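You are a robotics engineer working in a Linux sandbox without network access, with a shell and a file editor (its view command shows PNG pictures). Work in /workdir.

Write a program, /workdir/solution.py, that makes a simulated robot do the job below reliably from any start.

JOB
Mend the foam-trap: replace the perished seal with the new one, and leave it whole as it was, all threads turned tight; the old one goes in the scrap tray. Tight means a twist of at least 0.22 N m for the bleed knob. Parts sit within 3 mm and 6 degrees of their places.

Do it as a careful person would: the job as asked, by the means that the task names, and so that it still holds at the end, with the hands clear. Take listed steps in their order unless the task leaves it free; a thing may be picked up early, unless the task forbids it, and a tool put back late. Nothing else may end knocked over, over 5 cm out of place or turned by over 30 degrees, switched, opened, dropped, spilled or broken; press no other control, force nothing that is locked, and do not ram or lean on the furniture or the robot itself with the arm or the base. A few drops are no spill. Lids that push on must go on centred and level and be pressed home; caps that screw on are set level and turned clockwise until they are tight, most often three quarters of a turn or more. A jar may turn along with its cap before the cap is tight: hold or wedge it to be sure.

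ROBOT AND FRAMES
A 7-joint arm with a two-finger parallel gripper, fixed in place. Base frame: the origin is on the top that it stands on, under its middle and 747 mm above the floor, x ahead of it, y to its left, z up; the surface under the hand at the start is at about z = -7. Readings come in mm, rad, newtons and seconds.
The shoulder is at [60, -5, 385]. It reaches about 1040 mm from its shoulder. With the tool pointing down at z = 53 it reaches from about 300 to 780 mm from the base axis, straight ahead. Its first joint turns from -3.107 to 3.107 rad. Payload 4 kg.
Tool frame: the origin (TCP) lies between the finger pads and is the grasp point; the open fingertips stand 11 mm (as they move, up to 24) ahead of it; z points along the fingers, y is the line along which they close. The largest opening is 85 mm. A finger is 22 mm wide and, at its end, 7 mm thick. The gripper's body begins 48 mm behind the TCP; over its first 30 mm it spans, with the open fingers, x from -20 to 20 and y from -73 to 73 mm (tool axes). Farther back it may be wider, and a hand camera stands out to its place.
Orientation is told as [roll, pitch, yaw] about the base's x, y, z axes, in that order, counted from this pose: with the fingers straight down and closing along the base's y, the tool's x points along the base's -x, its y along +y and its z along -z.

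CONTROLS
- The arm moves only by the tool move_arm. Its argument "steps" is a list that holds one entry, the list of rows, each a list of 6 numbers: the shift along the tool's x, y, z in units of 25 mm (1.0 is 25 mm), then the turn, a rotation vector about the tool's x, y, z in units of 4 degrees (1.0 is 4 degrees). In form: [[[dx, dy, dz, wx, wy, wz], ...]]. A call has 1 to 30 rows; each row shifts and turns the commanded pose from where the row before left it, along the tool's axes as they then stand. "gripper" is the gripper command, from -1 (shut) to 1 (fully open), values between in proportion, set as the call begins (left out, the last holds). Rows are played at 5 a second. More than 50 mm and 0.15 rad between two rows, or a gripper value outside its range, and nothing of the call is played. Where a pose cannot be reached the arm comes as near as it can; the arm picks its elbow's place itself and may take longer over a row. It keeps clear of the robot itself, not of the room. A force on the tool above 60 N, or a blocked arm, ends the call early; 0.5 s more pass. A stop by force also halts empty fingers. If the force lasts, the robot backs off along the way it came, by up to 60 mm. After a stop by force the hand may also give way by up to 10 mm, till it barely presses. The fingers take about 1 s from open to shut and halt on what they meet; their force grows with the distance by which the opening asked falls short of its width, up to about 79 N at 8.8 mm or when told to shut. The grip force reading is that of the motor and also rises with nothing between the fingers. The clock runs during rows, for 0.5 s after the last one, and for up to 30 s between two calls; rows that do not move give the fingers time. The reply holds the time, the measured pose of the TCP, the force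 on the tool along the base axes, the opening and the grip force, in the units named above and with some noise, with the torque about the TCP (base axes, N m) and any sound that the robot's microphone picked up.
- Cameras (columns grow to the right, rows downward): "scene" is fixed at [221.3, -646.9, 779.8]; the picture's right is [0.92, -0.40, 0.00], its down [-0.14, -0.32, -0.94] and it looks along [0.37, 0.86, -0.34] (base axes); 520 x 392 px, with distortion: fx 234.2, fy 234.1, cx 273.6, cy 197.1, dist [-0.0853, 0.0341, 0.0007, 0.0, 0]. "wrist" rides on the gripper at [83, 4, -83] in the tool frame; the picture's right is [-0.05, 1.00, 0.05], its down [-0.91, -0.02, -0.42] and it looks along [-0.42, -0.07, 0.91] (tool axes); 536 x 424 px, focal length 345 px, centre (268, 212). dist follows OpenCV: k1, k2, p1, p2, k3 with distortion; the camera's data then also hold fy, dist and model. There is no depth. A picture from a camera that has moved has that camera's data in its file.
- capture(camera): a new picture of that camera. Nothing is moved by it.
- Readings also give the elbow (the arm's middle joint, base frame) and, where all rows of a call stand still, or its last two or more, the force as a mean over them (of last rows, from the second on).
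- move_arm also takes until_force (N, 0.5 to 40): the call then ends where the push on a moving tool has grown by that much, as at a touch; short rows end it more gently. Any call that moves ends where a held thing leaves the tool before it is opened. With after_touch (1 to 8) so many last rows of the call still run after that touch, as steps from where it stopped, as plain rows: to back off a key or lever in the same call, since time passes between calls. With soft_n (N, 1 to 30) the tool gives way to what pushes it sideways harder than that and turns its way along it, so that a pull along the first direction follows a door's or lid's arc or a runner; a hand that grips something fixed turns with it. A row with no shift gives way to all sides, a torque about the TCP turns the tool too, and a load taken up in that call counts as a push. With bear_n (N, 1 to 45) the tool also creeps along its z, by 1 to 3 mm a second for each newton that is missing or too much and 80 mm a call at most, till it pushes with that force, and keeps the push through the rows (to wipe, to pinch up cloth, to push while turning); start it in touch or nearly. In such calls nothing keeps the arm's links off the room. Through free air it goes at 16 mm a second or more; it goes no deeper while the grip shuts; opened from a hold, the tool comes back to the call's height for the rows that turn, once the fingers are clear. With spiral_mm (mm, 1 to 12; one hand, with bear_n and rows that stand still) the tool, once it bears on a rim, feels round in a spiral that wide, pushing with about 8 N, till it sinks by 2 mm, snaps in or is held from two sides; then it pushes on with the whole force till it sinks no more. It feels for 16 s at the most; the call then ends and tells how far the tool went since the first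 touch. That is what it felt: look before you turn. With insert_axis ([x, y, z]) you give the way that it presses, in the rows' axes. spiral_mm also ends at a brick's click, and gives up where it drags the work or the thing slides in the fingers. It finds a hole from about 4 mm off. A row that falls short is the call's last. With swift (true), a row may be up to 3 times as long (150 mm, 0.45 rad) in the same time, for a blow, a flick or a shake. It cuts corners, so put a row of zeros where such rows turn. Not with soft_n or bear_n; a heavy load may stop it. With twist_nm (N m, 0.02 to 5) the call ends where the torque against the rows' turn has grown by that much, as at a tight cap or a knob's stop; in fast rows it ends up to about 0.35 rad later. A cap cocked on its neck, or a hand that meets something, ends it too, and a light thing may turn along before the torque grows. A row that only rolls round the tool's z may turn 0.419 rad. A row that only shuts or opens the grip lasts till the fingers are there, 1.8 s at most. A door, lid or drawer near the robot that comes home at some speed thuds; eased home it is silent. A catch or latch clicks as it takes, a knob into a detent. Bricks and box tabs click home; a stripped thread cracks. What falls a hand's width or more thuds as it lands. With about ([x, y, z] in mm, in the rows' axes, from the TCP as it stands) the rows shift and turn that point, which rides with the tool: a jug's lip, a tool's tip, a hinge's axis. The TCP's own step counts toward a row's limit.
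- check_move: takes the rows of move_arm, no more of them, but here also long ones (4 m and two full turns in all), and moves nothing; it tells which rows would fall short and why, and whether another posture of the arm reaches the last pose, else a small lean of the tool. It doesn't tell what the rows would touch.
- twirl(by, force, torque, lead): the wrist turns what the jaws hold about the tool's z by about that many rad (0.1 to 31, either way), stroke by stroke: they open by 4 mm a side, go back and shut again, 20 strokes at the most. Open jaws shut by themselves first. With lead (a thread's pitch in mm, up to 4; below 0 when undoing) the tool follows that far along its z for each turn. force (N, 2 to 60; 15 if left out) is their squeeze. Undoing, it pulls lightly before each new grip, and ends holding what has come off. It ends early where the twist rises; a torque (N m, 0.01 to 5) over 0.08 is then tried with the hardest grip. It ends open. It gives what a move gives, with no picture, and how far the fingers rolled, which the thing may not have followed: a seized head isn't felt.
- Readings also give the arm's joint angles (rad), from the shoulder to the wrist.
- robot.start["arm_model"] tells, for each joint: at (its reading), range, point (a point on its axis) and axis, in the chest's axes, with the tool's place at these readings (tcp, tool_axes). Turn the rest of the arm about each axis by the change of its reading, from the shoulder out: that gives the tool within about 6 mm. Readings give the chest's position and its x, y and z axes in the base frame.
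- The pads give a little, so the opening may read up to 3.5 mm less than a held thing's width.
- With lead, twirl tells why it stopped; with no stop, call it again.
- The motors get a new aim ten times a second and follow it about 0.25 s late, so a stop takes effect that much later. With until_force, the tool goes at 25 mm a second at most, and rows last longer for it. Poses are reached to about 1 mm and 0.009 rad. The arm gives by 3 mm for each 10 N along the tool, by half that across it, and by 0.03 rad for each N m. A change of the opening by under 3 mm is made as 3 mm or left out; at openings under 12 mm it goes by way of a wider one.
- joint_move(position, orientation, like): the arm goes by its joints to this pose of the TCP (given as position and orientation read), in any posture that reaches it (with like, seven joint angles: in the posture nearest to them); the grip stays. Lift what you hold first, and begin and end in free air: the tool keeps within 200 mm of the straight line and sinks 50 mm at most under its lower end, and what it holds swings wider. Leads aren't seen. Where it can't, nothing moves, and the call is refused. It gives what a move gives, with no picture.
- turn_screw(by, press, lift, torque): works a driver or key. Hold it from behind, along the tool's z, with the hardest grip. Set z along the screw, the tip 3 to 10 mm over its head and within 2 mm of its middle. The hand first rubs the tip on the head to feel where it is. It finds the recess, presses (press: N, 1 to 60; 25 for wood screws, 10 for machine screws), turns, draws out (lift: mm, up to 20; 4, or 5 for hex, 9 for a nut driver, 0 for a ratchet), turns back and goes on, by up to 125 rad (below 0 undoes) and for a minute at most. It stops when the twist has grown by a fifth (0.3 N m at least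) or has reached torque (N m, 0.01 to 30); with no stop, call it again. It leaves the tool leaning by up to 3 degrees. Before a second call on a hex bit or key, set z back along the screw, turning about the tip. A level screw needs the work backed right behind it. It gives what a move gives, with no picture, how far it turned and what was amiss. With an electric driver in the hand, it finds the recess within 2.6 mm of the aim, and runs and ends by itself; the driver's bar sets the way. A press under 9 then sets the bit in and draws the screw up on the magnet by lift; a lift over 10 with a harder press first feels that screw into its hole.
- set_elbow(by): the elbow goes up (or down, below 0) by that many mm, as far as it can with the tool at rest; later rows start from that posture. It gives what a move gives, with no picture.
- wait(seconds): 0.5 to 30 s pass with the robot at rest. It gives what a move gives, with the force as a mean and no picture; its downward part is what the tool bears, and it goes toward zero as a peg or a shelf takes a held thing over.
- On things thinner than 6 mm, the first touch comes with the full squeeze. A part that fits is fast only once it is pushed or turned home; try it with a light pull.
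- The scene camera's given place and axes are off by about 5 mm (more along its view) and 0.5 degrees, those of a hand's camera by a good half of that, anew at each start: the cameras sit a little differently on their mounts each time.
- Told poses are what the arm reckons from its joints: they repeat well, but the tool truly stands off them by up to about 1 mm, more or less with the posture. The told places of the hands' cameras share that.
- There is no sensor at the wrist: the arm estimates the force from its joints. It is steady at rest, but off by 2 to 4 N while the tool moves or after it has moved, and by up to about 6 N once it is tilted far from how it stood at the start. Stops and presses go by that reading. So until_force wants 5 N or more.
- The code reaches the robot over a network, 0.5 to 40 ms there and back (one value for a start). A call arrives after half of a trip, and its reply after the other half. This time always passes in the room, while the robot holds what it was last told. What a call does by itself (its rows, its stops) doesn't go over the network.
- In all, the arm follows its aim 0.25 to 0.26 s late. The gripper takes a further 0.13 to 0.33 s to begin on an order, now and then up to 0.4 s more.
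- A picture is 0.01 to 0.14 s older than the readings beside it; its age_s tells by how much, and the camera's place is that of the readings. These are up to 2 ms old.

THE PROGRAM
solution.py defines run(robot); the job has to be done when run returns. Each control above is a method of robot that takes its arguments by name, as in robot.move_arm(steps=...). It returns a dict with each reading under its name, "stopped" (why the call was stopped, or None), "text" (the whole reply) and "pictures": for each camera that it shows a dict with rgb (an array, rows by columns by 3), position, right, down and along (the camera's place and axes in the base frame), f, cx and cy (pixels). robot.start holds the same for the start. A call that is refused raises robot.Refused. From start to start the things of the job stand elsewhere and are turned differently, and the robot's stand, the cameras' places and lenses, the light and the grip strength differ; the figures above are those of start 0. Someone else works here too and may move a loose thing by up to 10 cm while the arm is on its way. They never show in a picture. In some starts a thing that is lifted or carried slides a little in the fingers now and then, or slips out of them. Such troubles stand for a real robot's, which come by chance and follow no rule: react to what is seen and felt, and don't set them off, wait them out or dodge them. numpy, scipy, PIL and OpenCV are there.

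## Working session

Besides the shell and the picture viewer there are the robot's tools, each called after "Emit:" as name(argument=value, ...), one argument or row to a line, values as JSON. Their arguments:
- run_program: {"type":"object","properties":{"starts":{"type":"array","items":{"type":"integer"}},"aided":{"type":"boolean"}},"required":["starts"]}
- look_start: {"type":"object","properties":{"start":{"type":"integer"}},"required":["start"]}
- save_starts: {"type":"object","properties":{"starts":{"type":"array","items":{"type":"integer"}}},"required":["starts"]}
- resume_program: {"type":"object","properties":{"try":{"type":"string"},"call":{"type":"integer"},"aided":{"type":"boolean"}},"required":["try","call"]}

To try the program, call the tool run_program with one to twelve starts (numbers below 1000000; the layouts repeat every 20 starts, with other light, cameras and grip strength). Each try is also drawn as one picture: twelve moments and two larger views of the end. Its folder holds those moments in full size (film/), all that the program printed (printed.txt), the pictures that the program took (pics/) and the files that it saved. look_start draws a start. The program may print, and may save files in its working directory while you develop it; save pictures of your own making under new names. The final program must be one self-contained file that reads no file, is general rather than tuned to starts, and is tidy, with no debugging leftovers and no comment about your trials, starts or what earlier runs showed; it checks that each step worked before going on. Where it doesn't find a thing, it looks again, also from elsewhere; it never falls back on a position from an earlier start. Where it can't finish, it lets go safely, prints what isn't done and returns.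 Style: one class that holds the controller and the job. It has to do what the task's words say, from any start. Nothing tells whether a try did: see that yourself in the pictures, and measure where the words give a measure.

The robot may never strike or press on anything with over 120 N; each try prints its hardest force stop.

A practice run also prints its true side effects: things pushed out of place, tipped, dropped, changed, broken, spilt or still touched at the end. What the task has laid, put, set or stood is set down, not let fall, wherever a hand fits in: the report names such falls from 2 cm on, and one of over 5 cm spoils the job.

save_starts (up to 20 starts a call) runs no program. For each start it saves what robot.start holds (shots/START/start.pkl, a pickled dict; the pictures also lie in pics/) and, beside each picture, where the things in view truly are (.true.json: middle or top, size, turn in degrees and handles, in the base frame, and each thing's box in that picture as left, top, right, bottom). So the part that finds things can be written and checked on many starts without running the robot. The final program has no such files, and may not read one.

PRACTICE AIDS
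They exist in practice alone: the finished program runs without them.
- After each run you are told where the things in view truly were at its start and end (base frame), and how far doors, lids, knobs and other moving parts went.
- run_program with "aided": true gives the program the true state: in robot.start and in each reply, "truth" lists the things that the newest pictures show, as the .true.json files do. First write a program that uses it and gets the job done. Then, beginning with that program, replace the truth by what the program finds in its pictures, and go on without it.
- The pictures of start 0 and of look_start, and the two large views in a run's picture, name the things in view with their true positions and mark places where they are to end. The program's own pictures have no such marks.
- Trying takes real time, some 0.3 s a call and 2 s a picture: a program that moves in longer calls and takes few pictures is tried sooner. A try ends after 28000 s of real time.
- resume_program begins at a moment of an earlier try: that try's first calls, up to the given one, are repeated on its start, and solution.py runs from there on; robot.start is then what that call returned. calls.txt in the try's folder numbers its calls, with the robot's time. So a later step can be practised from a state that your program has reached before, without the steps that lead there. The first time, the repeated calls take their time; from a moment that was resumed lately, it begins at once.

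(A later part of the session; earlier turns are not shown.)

```bash
cd /workdir && ls && wc -l src/*.py && cat dev/build.sh && cat src/a_vision.py
```

```text
dev
pics
runs
shots
solution.py
src
start0
  467 src/a_vision.py
  270 src/b_arm.py
  493 src/c_job.py
 1230 total
cd /workdir; cat src/a_vision.py src/b_arm.py src/c_job.py dev/hook.py dev/${1:-main2}.py > solution.py; python -c "import solution"; python -m pyflakes solution.py 2>/dev/null | grep -v redefin
true
"""Mend the foam-trap: strip it, scrap the perished seal, and build it up again on the new one.

Lengths are in mm, in the base frame unless they are said to be in the tool's. A part's place is
told by its foot (the middle of its lower face) and its axis. A heading is the direction in which
the hand's camera stands from the fingers; a lean tips the hand away from that direction.
"""
from contextlib import suppress
from types import SimpleNamespace as Record

import cv2
import numpy as np
from scipy import ndimage
from scipy.spatial.transform import Rotation

UP = np.array([0.0, 0.0, 1.0])
FINGERS_DOWN = np.diag([-1.0, 1.0, -1.0])
SHOULDER = np.array([60.0, 0.0, 385.0])
HALF_FINGER = 11.0
HIGH = 380.0                          # at this height the hand passes over everything

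ROD_TOP = 184.0                       # over the table
THREAD = Record(pitch=1.25, length=7.5)
BODY = [(90.0, 10.0), (65.0, 50.0), (4.0, ROD_TOP)]    # the trap's fixed part as (radius, height)
TIGHT = 0.5                           # N m; well over the 0.22 asked, as the arm feels twist coarsely
LEAN = np.radians(28)                 # lets the rod pass between the gripper and its camera
SIDES = np.linspace(-2.5, 2.5, 21)    # the headings to choose from, counted from straight outward
SLANTS = np.radians([-35, 55])        # leans, a quarter turn apart, that keep the hand off the table
TRAY = Record(length=130.0, width=100.0, height=25.0, floor=4.0)
CLUTTER_HEIGHT = 270.0                # allowed for whatever else stands on the table
CELL, MAP_REACH = 4.0, 600.0          # the map of the table round the trap

# seat, slack: the foot's height over the table in the whole trap, and how far over that it may
#   be felt to stop without there being anything else that it could have caught on.
# lean, hold, inset, squeeze: the grip; the fingers' lowest corner is `hold` over the foot and
#   `inset` behind the axis, and they are asked for `squeeze` less than the part's width.
# rims: circular edges as (radius, height, face: 1 upper or -1 lower), those of the wall first.
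KNOB = Record(name="bleed knob", radius=16.0, height=22.0, seat=172.0, slack=5.0, colour="green",
              lean=0.0, hold=4.0, inset=11.0, squeeze=6.5,
              rims=[(16.2, 5.5, -1), (16.2, 19.6, 1), (14.2, 22, 1), (10, 0, -1)])
PLATE = Record(name="top plate", radius=28.0, height=18.0, seat=154.0, slack=3.5, colour="black",
               lean=0.0, hold=3.0, inset=11.0, squeeze=6.5,
               rims=[(28, 6, -1), (28, 18, 1), (4.3, 18, 1), (21.5, 0.7, -1)])
TUBE = Record(name="sight tube", radius=25.5, height=110.0, seat=50.0, slack=4.5, colour="clear",
              lean=0.0, hold=78.0, inset=11.0, squeeze=6.5,
              rims=[(25.5, 0, -1), (25.5, 110, 1), (22.2, 0, -1), (22.2, 110, 1)])
FLOAT = Record(name="float", radius=18.0, height=42.0, seat=70.0, slack=10.0, colour="red",
               lean=LEAN, hold=8.0, inset=7.0, squeeze=6.5,
               rims=[(18, 4, -1), (18, 38, 1), (14, 0, -1), (14, 42, 1), (5.3, 0, -1), (5.3, 42, 1)])
NEW_SEAL = Record(name="new seal", radius=17.0, height=12.0, seat=58.0, slack=10.0, colour="blue",
                  lean=LEAN, hold=1.0, inset=4.0, squeeze=3.5,
                  rims=[(17, 0, -1), (17, 12, 1), (5.1, 0, -1), (5.1, 12, 1)])
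OLD_SEAL = Record(**{**vars(NEW_SEAL), "name": "perished seal", "colour": "brown"})
ONE_WAY_UP = (KNOB, PLATE)
VIVID = (KNOB, FLOAT, NEW_SEAL)


# ---------------------------------------------------------------- geometry

def wrap(angle):
    return (angle + np.pi) % (2 * np.pi) - np.pi


def norm(v):
    return np.linalg.norm(v, axis=-1)


def unit(v):
    return v / np.maximum(norm(v), 1e-9)[..., None]


def level(heading):
    return np.array([np.cos(heading), np.sin(heading), 0.0])


def at_height(point, z):
    return np.array([point[0], point[1], z])


def apart(a, b):
    """The distance between points as seen from above."""
    return norm((a - b)[..., :2])


def azimuth(point):
    return np.arctan2(point[1] - SHOULDER[1], point[0] - SHOULDER[0])


def attitude(heading, lean=0.0):
    """The tool's axes, as columns."""
    return Rotation.from_euler("xyz", [0, lean, heading + np.pi]).as_matrix() @ FINGERS_DOWN


def fingertip(opening):
    """How far the fingertips stand ahead of the TCP; their links swing on an arc."""
    return np.sqrt(57.15 ** 2 - (opening / 2 - 5.5) ** 2) - 32.6


def circle(middle, radius, count=8, axis=UP):
    first = unit(np.cross(axis, np.eye(3)[np.argmin(np.abs(axis))]))
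    angles = np.arange(count) * 2 * np.pi / count
    return middle + radius * (np.outer(np.cos(angles), first) + np.outer(np.sin(angles), np.cross(axis, first)))


def grid(middle, reach, step, along=(1, 0, 0), across=(0, 1, 0)):
    """A square of points; the first index runs `along`, the second `across`."""
    ticks = np.arange(-round(reach / step), round(reach / step) + 1) * step
    return middle + ticks[:, None, None] * np.array(along) + ticks[None, :, None] * np.array(across)


def resting_axes(part):
    """The ways in which a part can come to rest; those that are alike at both ends have half as many."""
    count = max(18, round(part.height / 3))
    axes = [UP] + [level(angle) for angle in np.arange(count) * np.pi / count]
    return axes + [-axis for axis in axes if part in ONE_WAY_UP]


def stance(part, axis):
    """The way from a resting part's place, on the table under its middle, to its foot."""
    return (part.height / 2 if abs(axis[2]) > 0.5 else part.radius) * UP - part.height / 2 * axis


# ---------------------------------------------------------------- pictures

def make_view(picture):
    """A picture as a pinhole camera, with its chroma and the strength of its edges."""
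    rgb = np.asarray(picture["rgb"], np.float32)
    focal = np.array([picture["f"], picture.get("fy", picture["f"])], float)
    centre = np.array([picture["cx"], picture["cy"]], float) - 0.5
    if picture.get("dist") is not None:
        lens = np.array([[focal[0], 0, centre[0]], [0, focal[1], centre[1]], [0, 0, 1]])
        rgb = cv2.undistort(rgb, lens, np.asarray(picture["dist"], float))
    soft = np.log(cv2.GaussianBlur(rgb, (0, 0), 1.2) + 12)
    chroma = np.dstack([soft[..., 0] - soft[..., 1], soft[..., 1] - soft[..., 2]])
    light = np.sqrt(cv2.GaussianBlur(rgb.mean(2), (0, 0), 0.8) + 12) / 6
    layers = np.dstack([light, chroma])
    du, dv = (cv2.Scharr(layers, -1, *order) / 32 for order in ((1, 0), (0, 1)))
    return Record(place=np.array(picture["position"], float), focal=focal, centre=centre,
                  axes=np.array([picture[k] for k in ("right", "down", "along")], float),
                  chroma=chroma, open=np.ones(rgb.shape[:2], np.float32),
                  edges=np.dstack([(du * du).sum(2), (du * dv).sum(2), (dv * dv).sum(2)]))


def project(view, points):
    local = (points - view.place) @ view.axes.T
    return view.centre + view.focal * local[..., :2] / np.maximum(local[..., 2:], 1.0)


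def sight(view, pixels, z):
    """The points at height z that pixels show."""
    rays = ((pixels - view.centre) / view.focal) @ view.axes[:2] + view.axes[2]
    return view.place + rays * (z - view.place[2]) / np.minimum(rays[..., 2:], -1e-3)


def sample(image, pixels):
    """An image's values at an array of pixels; zero outside it."""
    count = pixels.size // 2
    rows = np.resize(np.clip(pixels, -9, 9999).astype(np.float32), (count // 500 + 1, 500, 2))
    values = cv2.remap(np.asarray(image, np.float32), rows, None, cv2.INTER_LINEAR)
    return values.reshape(-1, *image.shape[2:])[:count].reshape(pixels.shape[:-1] + image.shape[2:])


def edge_strength(view, pixels, normals):
    """How sharply the picture changes across a line, and how sharply in all."""
    uu, uv, vv = np.moveaxis(sample(view.edges, pixels), -1, 0)
    nu, nv = normals[..., 0], normals[..., 1]
    return np.sqrt(np.abs(uu * nu * nu + 2 * uv * nu * nv + vv * nv * nv)), np.sqrt(uu + vv)


def trace(view, points, tangents):
    """Points on lines in space as pixels, with the lines' normals in the picture."""
    pixels = project(view, points)
    return pixels, unit(project(view, points + 0.2 * tangents) - pixels)[..., ::-1] * [1, -1]


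def edge_score(view, points, tangents, visible=True):
    """Per outline: the summed evidence for its edges, and the number of its points in view."""
    pixels, normals = trace(view, points, tangents)
    across, total = edge_strength(view, pixels, normals)
    along = np.sqrt(np.abs(total ** 2 - across ** 2))
    weight = visible * sample(view.open, pixels)
    return (weight * np.maximum(across - 2 * along, 0) / (total + 0.02)).sum(-1), weight.sum(-1)


def colour_mask(view, colour, wood=None):
    """The pixels that have a part's colour, or the table's, whose chroma is `wood`."""
    red, yellow = view.chroma[..., 0], view.chroma[..., 1]
    if colour == "green":
        return (red < -0.15) & (yellow > 0.1)
    if colour == "blue":
        return (red < 0.0) & (yellow < -0.1) & (red + yellow < -0.35)
    depth = view.chroma @ wood / (wood @ wood)
    hue = wrap(np.arctan2(yellow, red) - np.arctan2(wood[1], wood[0]))
    bare = (depth > 0.62) & (depth < 1.7) & (np.abs(hue) < 0.22)
    if colour == "wood":
        return bare
    if colour == "red":
        return red > max(0.45, wood[0] + 0.17)
    if colour == "brown":
        return (red > 0.15) & (red < 0.75) & (yellow > 0.0)
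    if colour == "black":
        return (norm(view.chroma) < 0.5) & ~bare
    return (depth > 0.25) & (np.abs(hue) < 1.0)


def sharp_mask(view, spread, least=0.04):
    """The pixels near an edge that is sharper than the table's grain."""
    return ndimage.maximum_filter(view.edges[..., 0] + view.edges[..., 2], spread) > least ** 2


def outline(part, feet, axis, eye, count=36):
    """Points on a part's rims and flanks for each foot, their tangents, and which the eye sees."""
    feet = np.asarray(feet)[..., None, :]
    lines = []
    for radius, height, face in part.rims:
        spokes = circle(0, 1, count if radius > 8 else count // 2, axis)
        points = feet + height * axis + radius * spokes
        rays = unit(eye - points)
        rise = rays @ axis
        visible = (np.abs(rise) if part is TUBE else face * rise) > 0.2
        if radius > 8:
            visible |= ((rays * spokes).sum(-1) > 0) & ((radius >= part.radius) | (face * rise > -0.5))
        else:
            drift = (rays - rise[..., None] * axis) * (part.height / (np.abs(rise) + 1e-6))[..., None]
            visible |= norm(radius * spokes + drift) < radius - 0.5
        lines.append((points, np.cross(axis, spokes), visible))
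    (radius, low, _), (_, high, _) = part.rims[:2]
    side = np.cross(axis, eye - feet)
    cosine = np.minimum(radius / (norm(side) + 1e-6), 1.0)[..., None]
    heights = np.linspace(low, high, 2 + max(2, round(count * (high - low) / 180)))[1:-1, None]
    for sign in (-1, 1):
        spoke = cosine * np.cross(unit(side), axis) + sign * np.sqrt(1 - cosine ** 2) * unit(side)
        lines.append((feet + radius * spoke + heights * axis, axis, cosine[..., 0] < 0.7))
    return (np.concatenate([p for p, _, _ in lines], -2),
            np.concatenate([np.broadcast_to(t, p.shape) for p, t, _ in lines], -2),
            np.concatenate([np.broadcast_to(v, p.shape[:-1]) for p, _, v in lines], -1))


def colour_share(part, views, feet, axis, wood):
    """For each foot: how much of a part there would show the part's colour."""
    points = circle(np.asarray(feet)[..., None, :] + 0.7 * part.height * axis, 0.65 * part.radius, 8, axis)
    hits, seen = 0.0, 1e-3
    for view in views:
        pixels = project(view, points)
        hits = hits + sample(colour_mask(view, part.colour, wood) * view.open, pixels).sum(-1)
        seen = seen + sample(view.open, pixels).sum(-1)
    return hits / seen


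def likeliest(part, views, feet, axis, wood, least_share=0.3):
    """The foot, out of many, at which colour and edges speak most for the part; and its score."""
    feet = feet.reshape(-1, 3)
    best = (feet[0] if len(feet) else np.zeros(3), 0.0)
    for batch in np.array_split(feet, 1 + len(feet) // 1500):
        share = colour_share(part, views, batch, axis, wood)
        batch, share = batch[share >= least_share], share[share >= least_share]
        if len(batch):
            evidence, seen = np.sum(
                [edge_score(v, *outline(part, batch, axis, v.place, 24)) for v in views], 0)
            score = evidence / (np.maximum(seen, 15 + part.height / 2) + 15) * (0.5 + 0.5 * share)
            if score.max() > best[1]:
                best = (batch[score.argmax()], score.max())
    return best


def edge_offsets(view, pixels, normals, reach):
    """How far along each normal the nearest clear edge lies, and whether there is one."""
    steps = np.arange(-reach - 0.5, reach + 0.75, 0.5)
    across, total = edge_strength(view, pixels[:, None] + steps[:, None] * normals[:, None],
                                  normals[:, None])
    before, here, after = across[:, :-2], across[:, 1:-1], across[:, 2:]
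    peaks = (here >= before) & (here > after) & (here > 0.85 * total[:, 1:-1]) & (here > 0.012)
    merit = peaks * np.sqrt(here) * np.exp(-(steps[1:-1] / reach) ** 2)
    pick = np.arange(len(pixels)), merit.argmax(1)
    bend = np.maximum(2 * here[pick] - before[pick] - after[pick], 1e-9)
    return steps[1:-1][pick[1]] + np.clip(0.25 * (after[pick] - before[pick]) / bend, -1, 1), peaks[pick]


def fit_part(part, views, foot, axis, freedoms):
    """Pull a part's outline onto the pictures' edges.

    Each freedom is a shift and a turn (six numbers) as large as the doubt about it. `match` in
    the result is the share of the visible outline that ends on an edge.
    """
    freedoms = np.array(freedoms, float)

    def pose(amounts):
        change = amounts @ freedoms
        new_axis = Rotation.from_rotvec(change[3:]).apply(axis)
        return foot + change[:3] + part.height * (axis - new_axis), new_axis

    amounts = np.zeros(len(freedoms))
    for reach in (5, 4, 3, 2.5, 2, 2, 2):
        now, now_axis = pose(amounts)
        clues = []
        for view in views:
            points, tangents, visible = outline(part, now, now_axis, view.place, 72)
            pixels, normals = trace(view, points, tangents)
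            gap, found = edge_offsets(view, pixels, normals, reach)
            levers = points - now - part.height * now_axis
            moves = freedoms[:, None, :3] + np.cross(freedoms[:, None, 3:], levers)
            slope = 100 * ((project(view, points + moves / 100) - pixels) * normals).sum(-1).T
            shown = visible & (sample(view.open, pixels) > 0.9)
            clues.append((slope[shown], gap[shown], found[shown]))
        slope, gap, found = map(np.concatenate, zip(*clues))
        weighted = slope.T * found / (1 + (gap / (0.3 * reach)) ** 2) / 4
        amounts += np.linalg.solve(weighted @ slope + np.eye(len(amounts)), weighted @ gap - amounts)
    now, now_axis = pose(amounts)
    match = (found & (np.abs(gap) < 1.0)).sum() / (max(len(gap), 0.6 * visible.sum()) + 10)
    return Record(foot=now, axis=now_axis, match=match)


def shifts(x, y, z):
    return np.diag([x, y, z, 0, 0, 0])[:3]


def find_part(part, views, places, axes, wood, least_share):
    """The place and axis, out of many, with which a resting part fits the pictures best.

    One that may have fallen can also be propped on something, if that fits clearly better.
    """
    guesses = [(*likeliest(part, views, places + stance(part, axis), axis, wood, least_share), axis)
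               for axis in axes]
    fallen, finds = len(axes) > 1, []
    flat, propped = np.diag([4, 4, 0.4, 0, 0, 0.15]), np.diag([4, 4, 3, 0.2, 0.2, 0.15])
    for foot, _, axis in sorted(guesses, key=lambda guess: -guess[1])[:8]:
        for freedoms, handicap in ((flat, 0.0), (propped, 0.2))[:1 + fallen]:
            fit = fit_part(part, views, foot, axis, freedoms)
            score = likeliest(part, views, fit.foot, fit.axis, wood, least_share)[1]
            finds.append(Record(part=part, place=fit.foot - stance(part, fit.axis), axis=fit.axis,
                                fallen=fallen, match=fit.match, score=score, handicap=handicap))
    return max(finds, key=lambda find: find.match + find.score - find.handicap)


def stands_out(part, views, places, wood):
    """Which places show the part's colour, and sharp edges in every view that they lie in."""
    plain = colour_share(part, views, places + (part.radius - 0.7 * part.height) * UP, UP, wood) < 0.3
    for view in views:
        spread = round(2.2 * part.radius * view.focal[0] / view.place[2])
        smooth = ~sharp_mask(view, spread, 0.025 if part is TUBE else 0.04)
        plain |= sample(smooth * view.open, project(view, places + part.radius * UP)) > 0.5
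    return ~plain


def hide(view, corners):
    """Leave the pixels that show a convex body out of a view."""
    cv2.fillConvexPoly(view.open, cv2.convexHull(project(view, corners).round().astype(np.int32)), 0)


def hide_fingers(view, position, axes, opening):
    pad, tip = opening / 2, fingertip(opening)
    pieces = [[(12, pad + y, tip + z) for y in (-0.3, 9) for z in (1, -39)],
              [(9, pad + 5, tip - 2), (9, pad + 16, tip - 2), (9, pad + 18, tip - 45), (9, pad + 5, tip - 45)],
              [(15, pad + 2, tip - 35), (15, pad + 34, tip - 38), (20, pad + 48, -62),
               (21, pad + 3, tip - 43), (21, 4, -72)]]
    for side in (-1, 1):
        for piece in pieces:
            corners = np.array([(sign * x, side * y, z) for x, y, z in piece for sign in (-1, 1)])
            hide(view, position + corners @ axes.T)


def news(view, earlier, z):
    """A view less the edges that an earlier one, from about the same place over height z, had too."""
    pixels = np.indices(view.open.shape[::-1]).T
    now, then = (v.edges[..., 0] + v.edges[..., 2] for v in (view, earlier))
    then = sample(ndimage.maximum_filter(then * earlier.open, 5), project(earlier, sight(view, pixels, z)))
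    fresh = (now > 2.5 * then) & ndimage.binary_erosion(view.open, iterations=5)
    return Record(**{**vars(view), "edges": view.edges * fresh[..., None]})


def without_green(view):
    """A view less the knob, which hides some of the top plate."""
    green = cv2.dilate(colour_mask(view, "green").astype(np.uint8), np.ones((5, 5)))
    return Record(**{**vars(view), "open": view.open * (1 - green)})


def knob_guesses(view):
    """(merit, place) for each green spot that could be the knob on top of the trap."""
    _, _, stats, middles = cv2.connectedComponentsWithStats(colour_mask(view, "green").astype(np.uint8))
    guesses = []
    for area, pixel in zip(stats[1:, cv2.CC_STAT_AREA], middles[1:]):
        place = sight(view, pixel, KNOB.seat + 8)
        size = np.sqrt(area) * ((place - view.place) @ view.axes[2]) / view.focal[0]
        if 12 < size < 60 and 230 < apart(place, SHOULDER) < 760:
            below = np.array([at_height(place, z) for z in range(60, 120, 5)])
            redness = sample(view.chroma @ [1.0, -1.0], project(view, below)).max()
            guesses.append((np.clip(redness, 0, 0.5) - 2 * abs(np.log(size / 30)), place))
    return guesses


def solve_mount(sightings, height, doubt):
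    """The foot that all sightings agree on, and the camera's shift and turn that make them agree."""
    rows = [np.diag([0, 0, 1 / doubt] + [1 / 3.0] * 3 + [1 / 0.005] * 3)]
    values = [rows[0][2] * height]
    for s in sightings:
        along = np.outer(unit(s.ray), unit(s.ray))
        weight = (np.eye(3) - along) / 0.4 + along / (0.6 * (norm(s.ray) / 150) ** 2)
        rows.append(weight @ np.hstack([np.eye(3), -s.axes, np.cross(s.ray, s.axes.T).T]))
        values.append(weight @ s.foot)
    return np.split(np.linalg.lstsq(np.vstack(rows), np.concatenate(values), rcond=None)[0], 3)


def table_chroma(views, trap):
    """The table's colour, taken from a ring round the trap."""
    ring = grid(trap, 260, 10)
    ring = ring[(apart(ring, trap) > 110) & (apart(ring, trap) < 260)]
    values = [sample(v.chroma, project(v, ring))[sample(v.open, project(v, ring)) > 0.9] for v in views]
    return np.median(np.concatenate(values), 0)


def bare_votes(views, points, wood):
    """For each point: in how many views it shows bare table, and in how many it shows at all."""
    pixels = [project(view, points) for view in views]
    bare = sum(sample(colour_mask(v, "wood", wood) * v.open, p) for v, p in zip(views, pixels))
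    return bare, sum(sample(v.open, p) for v, p in zip(views, pixels))


def clutter_map(views, cells, wood):
    """The cells that no view shows as table, or that some view shows as a sharp foreign edge."""
    clutter = bare_votes(views, cells, wood)[0] < 0.5
    for view in views:
        foreign = sharp_mask(view, 9) & ~colour_mask(view, "wood", wood)
        clutter |= sample(foreign * view.open, project(view, cells)) > 0.5
    return clutter


def tray_gap(points, middle, turn):
    """How far points lie outside the tray's rim as seen from above; below zero inside it."""
    local = np.abs((points - middle) @ np.array([level(turn), level(turn + np.pi / 2)]).T)
    return (local - [TRAY.length / 2, TRAY.width / 2]).max(-1)


def tray_rim(turn):
    """Points on the straight stretches of the tray's rim, from its middle, with their tangents."""
    points, tangents = [], []
    for quarter, (out, run) in enumerate([(TRAY.length, TRAY.width), (TRAY.width, TRAY.length)] * 2):
        normal, tangent = level(turn + quarter * np.pi / 2), level(turn + (quarter + 1) * np.pi / 2)
        points += [normal * (out / 2 - 1) + tangent * run * t for t in np.linspace(-0.4, 0.4, 12)]
        tangents += [tangent] * 12
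    return np.array(points), np.array(tangents)


def find_tray(views, near, reach, trap, wood):
    """The tray as a patch of its size that is not table, set exactly by its rim's edges."""
    points = grid(at_height(near, trap[2] + TRAY.height), reach + 90, CELL)
    bare, seen = bare_votes(views, points - 8 * UP, wood)
    foreign = ((seen - 2 * bare) / np.maximum(seen, 1)).astype(np.float32)
    allowed = (apart(points, trap) > 95) & (apart(points, near) <= reach)
    patches = []
    for turn in np.radians(np.arange(0, 180, 10)):
        gap = tray_gap(grid(np.zeros(3), 104, CELL), np.zeros(3), turn)
        inside, around = gap < -2, (gap > 6) & (gap < 20)
        kernel = inside / inside.sum() - around / around.sum()
        patches.append(cv2.filter2D(foreign, -1, kernel / 2, borderType=cv2.BORDER_CONSTANT))
    merit = np.max(patches, 0)
    best = Record(middle=near, turn=0.0, score=0.0)
    for _ in range(3):
        peak = np.unravel_index((merit * allowed).argmax(), merit.shape)
        middles = grid(points[peak], 15, 1.5).reshape(-1, 1, 3)
        for turn in np.radians(np.arange(0, 180, 2)):
            rim, tangents = tray_rim(turn)
            evidence, count = np.sum([edge_score(v, middles + rim, tangents) for v in views], 0)
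            score = evidence / (count + 10) * min(2 * merit[peak], 1.0)
            if score.max() > best.score:
                best = Record(middle=at_height(middles[score.argmax(), 0], trap[2]), turn=turn,
                              score=score.max())
        allowed &= apart(points, points[peak]) > 40
    return best
```

```bash
cd /workdir && cat src/b_arm.py
```

```text
# ---------------------------------------------------------------- the hand's room and reach

def working_grip(part, heading):
    """The grip on a standing part with which it goes onto the rod and off it.

    A grip's points are told from the part's place: `tcp` is where the hand goes, and `foot` and
    `up` are what is to be lowest, and to point up, when the part is set down.
    """
    axes = attitude(heading, part.lean)
    corner = part.hold * UP - part.inset * level(heading)
    return Record(heading=heading, lean=part.lean, width=2 * part.radius, foot=np.zeros(3), up=UP,
                  tcp=corner + HALF_FINGER * axes[:, 0] - fingertip(2 * part.radius) * axes[:, 2],
                  axis=UP, makeshift=False)


def makeshift_grips(part, axis):
    """Grips that only fetch a part from a cramped place, or give it a quarter turn toward upright."""
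    middle = stance(part, axis) + part.height / 2 * axis

    def grip(heading, lean, up=UP, width=2 * part.radius):
        fingers = attitude(heading, lean)[:, 2]
        half = part.height / 2 if abs(up @ axis) > 0.5 else part.radius
        tip = middle + 5 * fingers + max(0.0, half - 30) * up
        tip[2] = max(tip[2], 1.5 + HALF_FINGER * abs(np.sin(lean)))
        return Record(heading=heading, lean=lean, width=width, foot=middle - half * up, up=up,
                      tcp=tip - fingertip(width) * fingers, axis=axis, makeshift=True)

    top, compass = np.arctan2(axis[1], axis[0]), np.arange(12) * np.pi / 6
    if axis[2] > 0.5:
        return [grip(heading, SLANTS[0]) for heading in compass]
    if axis[2] < -0.5:
        rising, fetches = compass, []
    else:
        rising = [top] if part in ONE_WAY_UP else [top, top + np.pi]
        fetches = [grip(top, 0.0), grip(top + np.pi, 0.0)]
        fetches += [grip(top + turn, lean, width=part.height) for turn in (np.pi / 2, -np.pi / 2)
                    for lean in (0.0, *SLANTS) if part is not TUBE]
    return fetches + [grip(side + turn, lean, level(side))
                      for side in rising for turn, lean in zip((0, np.pi), SLANTS)]


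def gape(width):
    """The opening with which the fingers come and go."""
    return min(width + 22, 85.0)


def hand_balls(opening):
    """Balls (x, y, z, radius) in the tool's frame that cover the fingers, hand and cameras."""
    pad, tip = opening / 2, fingertip(opening)
    side = [(-6, pad + 4, tip - 5, 7), (6, pad + 4, tip - 5, 7), (0, pad + 8, tip - 30, 13),
            (0, pad + 22, -30, 19), (0, 52, -62, 22), (55, 25, -150, 30)]
    middle = [(0, 0, -120, 42), (-42, 0, -100, 26), (82, 0, -95, 24), (0, 0, -190, 42),
              (0, 0, -250, 45), (0, 0, -310, 55)]
    return np.array(side + [(x, -y, z, r) for x, y, z, r in side] + middle, float)


def stages(start, end, step):
    """Poses (position, heading, lean), a row apart, that lead from `start` to `end`."""
    turn = abs(end[1] - start[1]) + abs(end[2] - start[2])
    count = int(np.ceil(max(norm(end[0] - start[0]) / step, turn / 0.12, 1)))
    return list(zip(*(np.linspace(first, last, count + 1)[1:] for first, last in zip(start, end))))


def follow(model, joints, position, heading, lean):
    """The arm's joint angles at a pose close by, reached by their least motion; and its elbow."""
    points = np.vstack([model["point"], model["tcp"]]) + SHOULDER[2] * UP
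    axes = unit(np.vstack([model["axis"], model["tool_axes"]]))
    for index, change in enumerate(joints - model["at"]):
        turn = cv2.Rodrigues(change * axes[index])[0].T
        points[index:] = points[index] + (points[index:] - points[index]) @ turn
        axes[index:] = axes[index:] @ turn
    way = np.append((position - points[7]) / 1000, cv2.Rodrigues(attitude(heading, lean) @ axes[7:])[0])
    effects = np.hstack([np.cross(axes[:7], points[7] - points[:7]) / 1000, axes[:7]])
    return joints + effects @ np.linalg.solve(effects.T @ effects + 1e-4 * np.eye(6), way), points[3]


class FoamTrapJob:
    """The controller and the job."""

    def __init__(self, robot):
        self.robot = robot
        self.model = robot.start["arm_model"]
        self.aim, self.aim_axes = np.zeros(3), np.eye(3)    # the pose that the arm was last told
        self.camera_shift, self.camera_turn = np.zeros(3), np.zeros(3)
        self.trap = None                  # where the rod's axis meets the table
        self.wood = self.tray = None
        self.first_views = []             # of the table, before anything was moved
        self.room = None                  # map of the distance from the nearest clutter
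        self.duds = []                    # places where the part in hand was sought or set down in vain
        self.stack = [OLD_SEAL, FLOAT, TUBE, PLATE, KNOB]
        self.loose = {}                   # part's name -> its part, place and axis off the trap
        self.held = None                  # the gripped part, with its grip in the tool's frame
        self.read(robot.start)

    # ------------------------------------------------------------ controller

    def read(self, reply, trust=1.0):
        """Take in a reply. Readings are coarse, so the told pose follows them only by `trust`."""
        self.position = np.array(reply["position"], float)
        self.axes = Rotation.from_euler("xyz", reply["orientation"]).as_matrix() @ FINGERS_DOWN
        self.opening = float(reply["gripper_width"])
        self.grip_force = float(reply["finger_force"])
        self.joints = np.array(reply["joint angles"], float)
        self.aim = self.aim + trust * (self.position - self.aim)
        slip = Rotation.from_matrix(self.axes @ self.aim_axes.T).as_rotvec()
        self.aim_axes = Rotation.from_rotvec(trust * slip).as_matrix() @ self.aim_axes
        unwound = azimuth(self.position) + self.joints[6]
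        self.heading = unwound + wrap(np.arctan2(self.aim_axes[1, 0], self.aim_axes[0, 0]) - unwound)
        self.lean = np.arcsin(self.aim_axes[2, 0])
        stop = reply["stopped"] or ""
        if self.held and ("left the tool" in stop or not self.grips(self.held.width)):
            self.held = None
            raise InterruptedError("it left the fingers")
        return stop

    def grips(self, width):
        return self.grip_force > 6 and -3 < self.opening - width < 2

    def unwound(self, goal, heading):
        """A heading in the turn that the wrist reaches without running into its stop."""
        outward = azimuth(self.aim) + wrap(azimuth(goal) - azimuth(self.aim))
        return outward + wrap(heading - outward)

    def strain(self, path):
        """Zero where the arm follows a path with ease; about 1 at a joint's stop, with shoulder,
        elbow or wrist straight, or with the elbow far out to the side."""
        joints, pose, strains = self.joints, (self.aim, self.heading, self.lean), []
        low, high = np.transpose(self.model["range"])
        for goal, heading, lean in path:
            for pose in stages(pose, (goal, self.unwound(goal, heading), lean), 40.0):
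                joints, elbow = follow(self.model, joints, *pose)
                margin = np.minimum(joints - low, high - joints).min()
                swing = abs((elbow - SHOULDER) @ level(azimuth(pose[0]) + np.pi / 2))
                straight = (([0.25, 0.6, 0.55] - joints[1::2]) / [0.2, 0.4, 0.4]).max()
                strains.append(max(0.0, (0.35 - margin) / 0.3, straight, (swing - 170) / 180))
        return (max(strains) + strains[-1]) / 2 + 3 * max(0.0, max(strains) - 0.8)

    def move(self, goal, heading=None, lean=None, step=40.0, **options):
        """Go straight to a pose, `step` mm a row. Tells whether the hand got there unstopped."""
        heading = self.heading if heading is None else self.unwound(goal, heading)
        lean = self.lean if lean is None else lean
        start, turn = self.aim, abs(heading - self.heading) + abs(lean - self.lean)
        square = attitude(self.heading, self.lean)
        skew = Rotation.from_matrix(self.aim_axes @ square.T).as_rotvec()
        poses = [(start, Rotation.from_rotvec(left * unit(skew)).as_matrix() @ square)
                 for left in np.arange(0, norm(skew) - 0.02, 0.12)[::-1]]
        poses += [(place, attitude(*angles))
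                  for place, *angles in stages((start, self.heading, self.lean), (goal, heading, lean), step)]
        for first in range(0, len(poses), 30):
            rows = []
            for place, axes in poses[first:first + 30]:
                rotation = Rotation.from_matrix(self.aim_axes.T @ axes).as_rotvec(degrees=True)
                rows.append(np.append((place - self.aim) @ self.aim_axes / 25, rotation / 4).tolist())
                self.aim, self.aim_axes = place, axes
            reply = self.robot.move_arm(steps=[rows], **options)
            short = bool(reply["stopped"]) or norm(reply["position"] - self.aim) > 4
            if short:
                way = unit(goal - start)
                self.aim = start + way * ((reply["position"] - start) @ way)
            astray = short and (turn > 0.03 or norm(reply["position"] - self.aim) > 2)
            self.read(reply, 1.0 if astray else 0.35)
            if short:
                return False
        return True

    def set_jaws(self, opening, rest=1):
        reply = self.robot.move_arm(steps=[[[0.0] * 6] * rest],
                                    gripper=float(np.clip(opening / 42.5 - 1, -1, 1)))
        self.read(reply, 1.0 if reply["stopped"] else 0.0)

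    def look(self):
        """A view from the hand's camera, corrected for how it truly sits on its bracket."""
        view = make_view(self.robot.capture(camera="wrist")["pictures"]["wrist"])
        view.place += self.axes @ self.camera_shift
        view.axes = Rotation.from_rotvec(self.axes @ self.camera_turn).apply(view.axes)
        hide_fingers(view, self.position, self.axes, self.opening)
        return view

    def unfold(self):
        """Bring the arm, high over the table, into its elbow-up posture with the wrist unwound."""
        outward = azimuth(self.position)
        place = at_height(SHOULDER + level(outward) * np.clip(apart(self.position, SHOULDER), 400, 500), 420)
        try:
            self.read(self.robot.joint_move(
                position=place.tolist(), orientation=[0.0, 0.0, float(wrap(outward + np.pi))],
                like=[float(outward), 0.3, 0.0, 1.4, 0.0, 1.4, 0.0]))
        except self.robot.Refused:
            self.move(place, outward, 0.0)

    def look_from(self, *pose):
        if self.aim[2] < 320:
            self.move(at_height(self.aim, 320))
        self.move(*pose)
        return Record(**vars(self.look()), pose=pose)

    def look_down(self, spot, side, height, lean=0.0):
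        """A view from high over a spot, or from as near to that as the arm comes with ease."""
        easy, heading = at_height(SHOULDER + level(azimuth(spot)) * 520, height), azimuth(spot) + side
        place = min(np.linspace(at_height(spot, height), easy, 9),
                    key=lambda place: max(self.strain([(place, heading, lean)]), 0.6) + apart(place, spot) / 900)
        return self.look_from(place, heading, lean)

    # ------------------------------------------------------------ finding the things

    def find_trap(self):
        """Try each green spot from close by; with none left, sweep the table for more."""
        guesses = [g for picture in self.robot.start["pictures"].values()
                   for g in knob_guesses(make_view(picture))]
        sweep = [SHOULDER + 530 * level(np.clip(azimuth(self.position) + turn, -2.6, 2.6))
                 for turn in (0, 0.7, -0.7, 1.3, -1.3)]
        self.unfold()
        tried = []
        while guesses or sweep:
            if not guesses:
                guesses = knob_guesses(self.look_down(sweep.pop(0), 0.0, 450, 0.15))
                guesses += knob_guesses(make_view(self.robot.capture(camera="scene")["pictures"]["scene"]))
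                continue
            guesses.sort(key=lambda guess: guess[0])
            place = guesses.pop()[1]
            if any(apart(place, other) < 50 for other in tried):
                continue
            tried.append(place)
            views = [self.look_down(place, side, 340) for side in (1.2, -1.2)]
            feet = np.array([grid(at_height(place, KNOB.seat + z), 90, 2) for z in (-20, -8, 4, 16)])
            foot, score = likeliest(KNOB, views, feet, UP, None)
            knob = fit_part(KNOB, views, foot, UP, shifts(5, 5, 10))
            plate = fit_part(PLATE, [without_green(v) for v in views], knob.foot - PLATE.height * UP,
                             UP, shifts(5, 5, 10))
            if score > 0.08 and plate.match > 0.2:
                self.trap = plate.foot - PLATE.seat * UP
                self.wood = table_chroma(views, self.trap)
                return
        raise RuntimeError("the foam-trap was not found")

    def sight_plate(self):
        """Where one new picture puts the top plate, with the hand's axes and the line of sight."""
        view = self.look()
        feet = np.array([grid(self.trap + (KNOB.seat + z) * UP, 14, 1) for z in range(-12, 13, 6)])
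        knob, _ = likeliest(KNOB, [view], feet, UP, self.wood)
        knob = fit_part(KNOB, [view], knob, UP, shifts(6, 6, 8)).foot
        rim = [without_green(view)]
        foot, _ = likeliest(PLATE, rim, grid(knob - PLATE.height * UP, 5, 0.5), UP, self.wood)
        fit = fit_part(PLATE, rim, foot, UP, shifts(6, 6, 8))
        return Record(foot=fit.foot, match=fit.match, axes=self.axes,
                      ray=fit.foot + PLATE.height * UP - view.place)

    def calibrate(self):
        """Look at the top plate from all round and touch it: that fixes the trap and the camera."""
        outward = azimuth(self.trap)
        sightings = []
        for height, side, lean in ((230, -0.8, 0), (230, -2.3, 0), (230, -1.6, LEAN), (300, -2.3, 0),
                                   (300, 0.8, 0), (230, 2.3, 0), (230, 1.6, LEAN), (230, 0.8, 0)):
            self.move(self.trap + height * UP, outward + side, lean)
            sightings.append(self.sight_plate())
        sightings = [s for s in sightings if s.match > 0.3]
        if len(sightings) < 5:
            raise RuntimeError("the top of the foam-trap could not be measured")
        foot = solve_mount(sightings, self.trap[2] + PLATE.seat, 20.0)[0]
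        straddle = 2 * KNOB.radius + 10
        touch = foot + (PLATE.height + fingertip(straddle)) * UP
        self.set_jaws(straddle)
        self.move(touch + 8 * UP, outward, 0.0)
        if self.move(touch - 8 * UP, step=1.0, until_force=6):
            raise RuntimeError("the top plate was not felt where it was seen")
        felt = self.position[2] - fingertip(self.opening) - PLATE.height
        foot, self.camera_shift, self.camera_turn = solve_mount(sightings, felt, 0.2)
        self.trap = foot - PLATE.seat * UP
        self.move(touch + 40 * UP)
```

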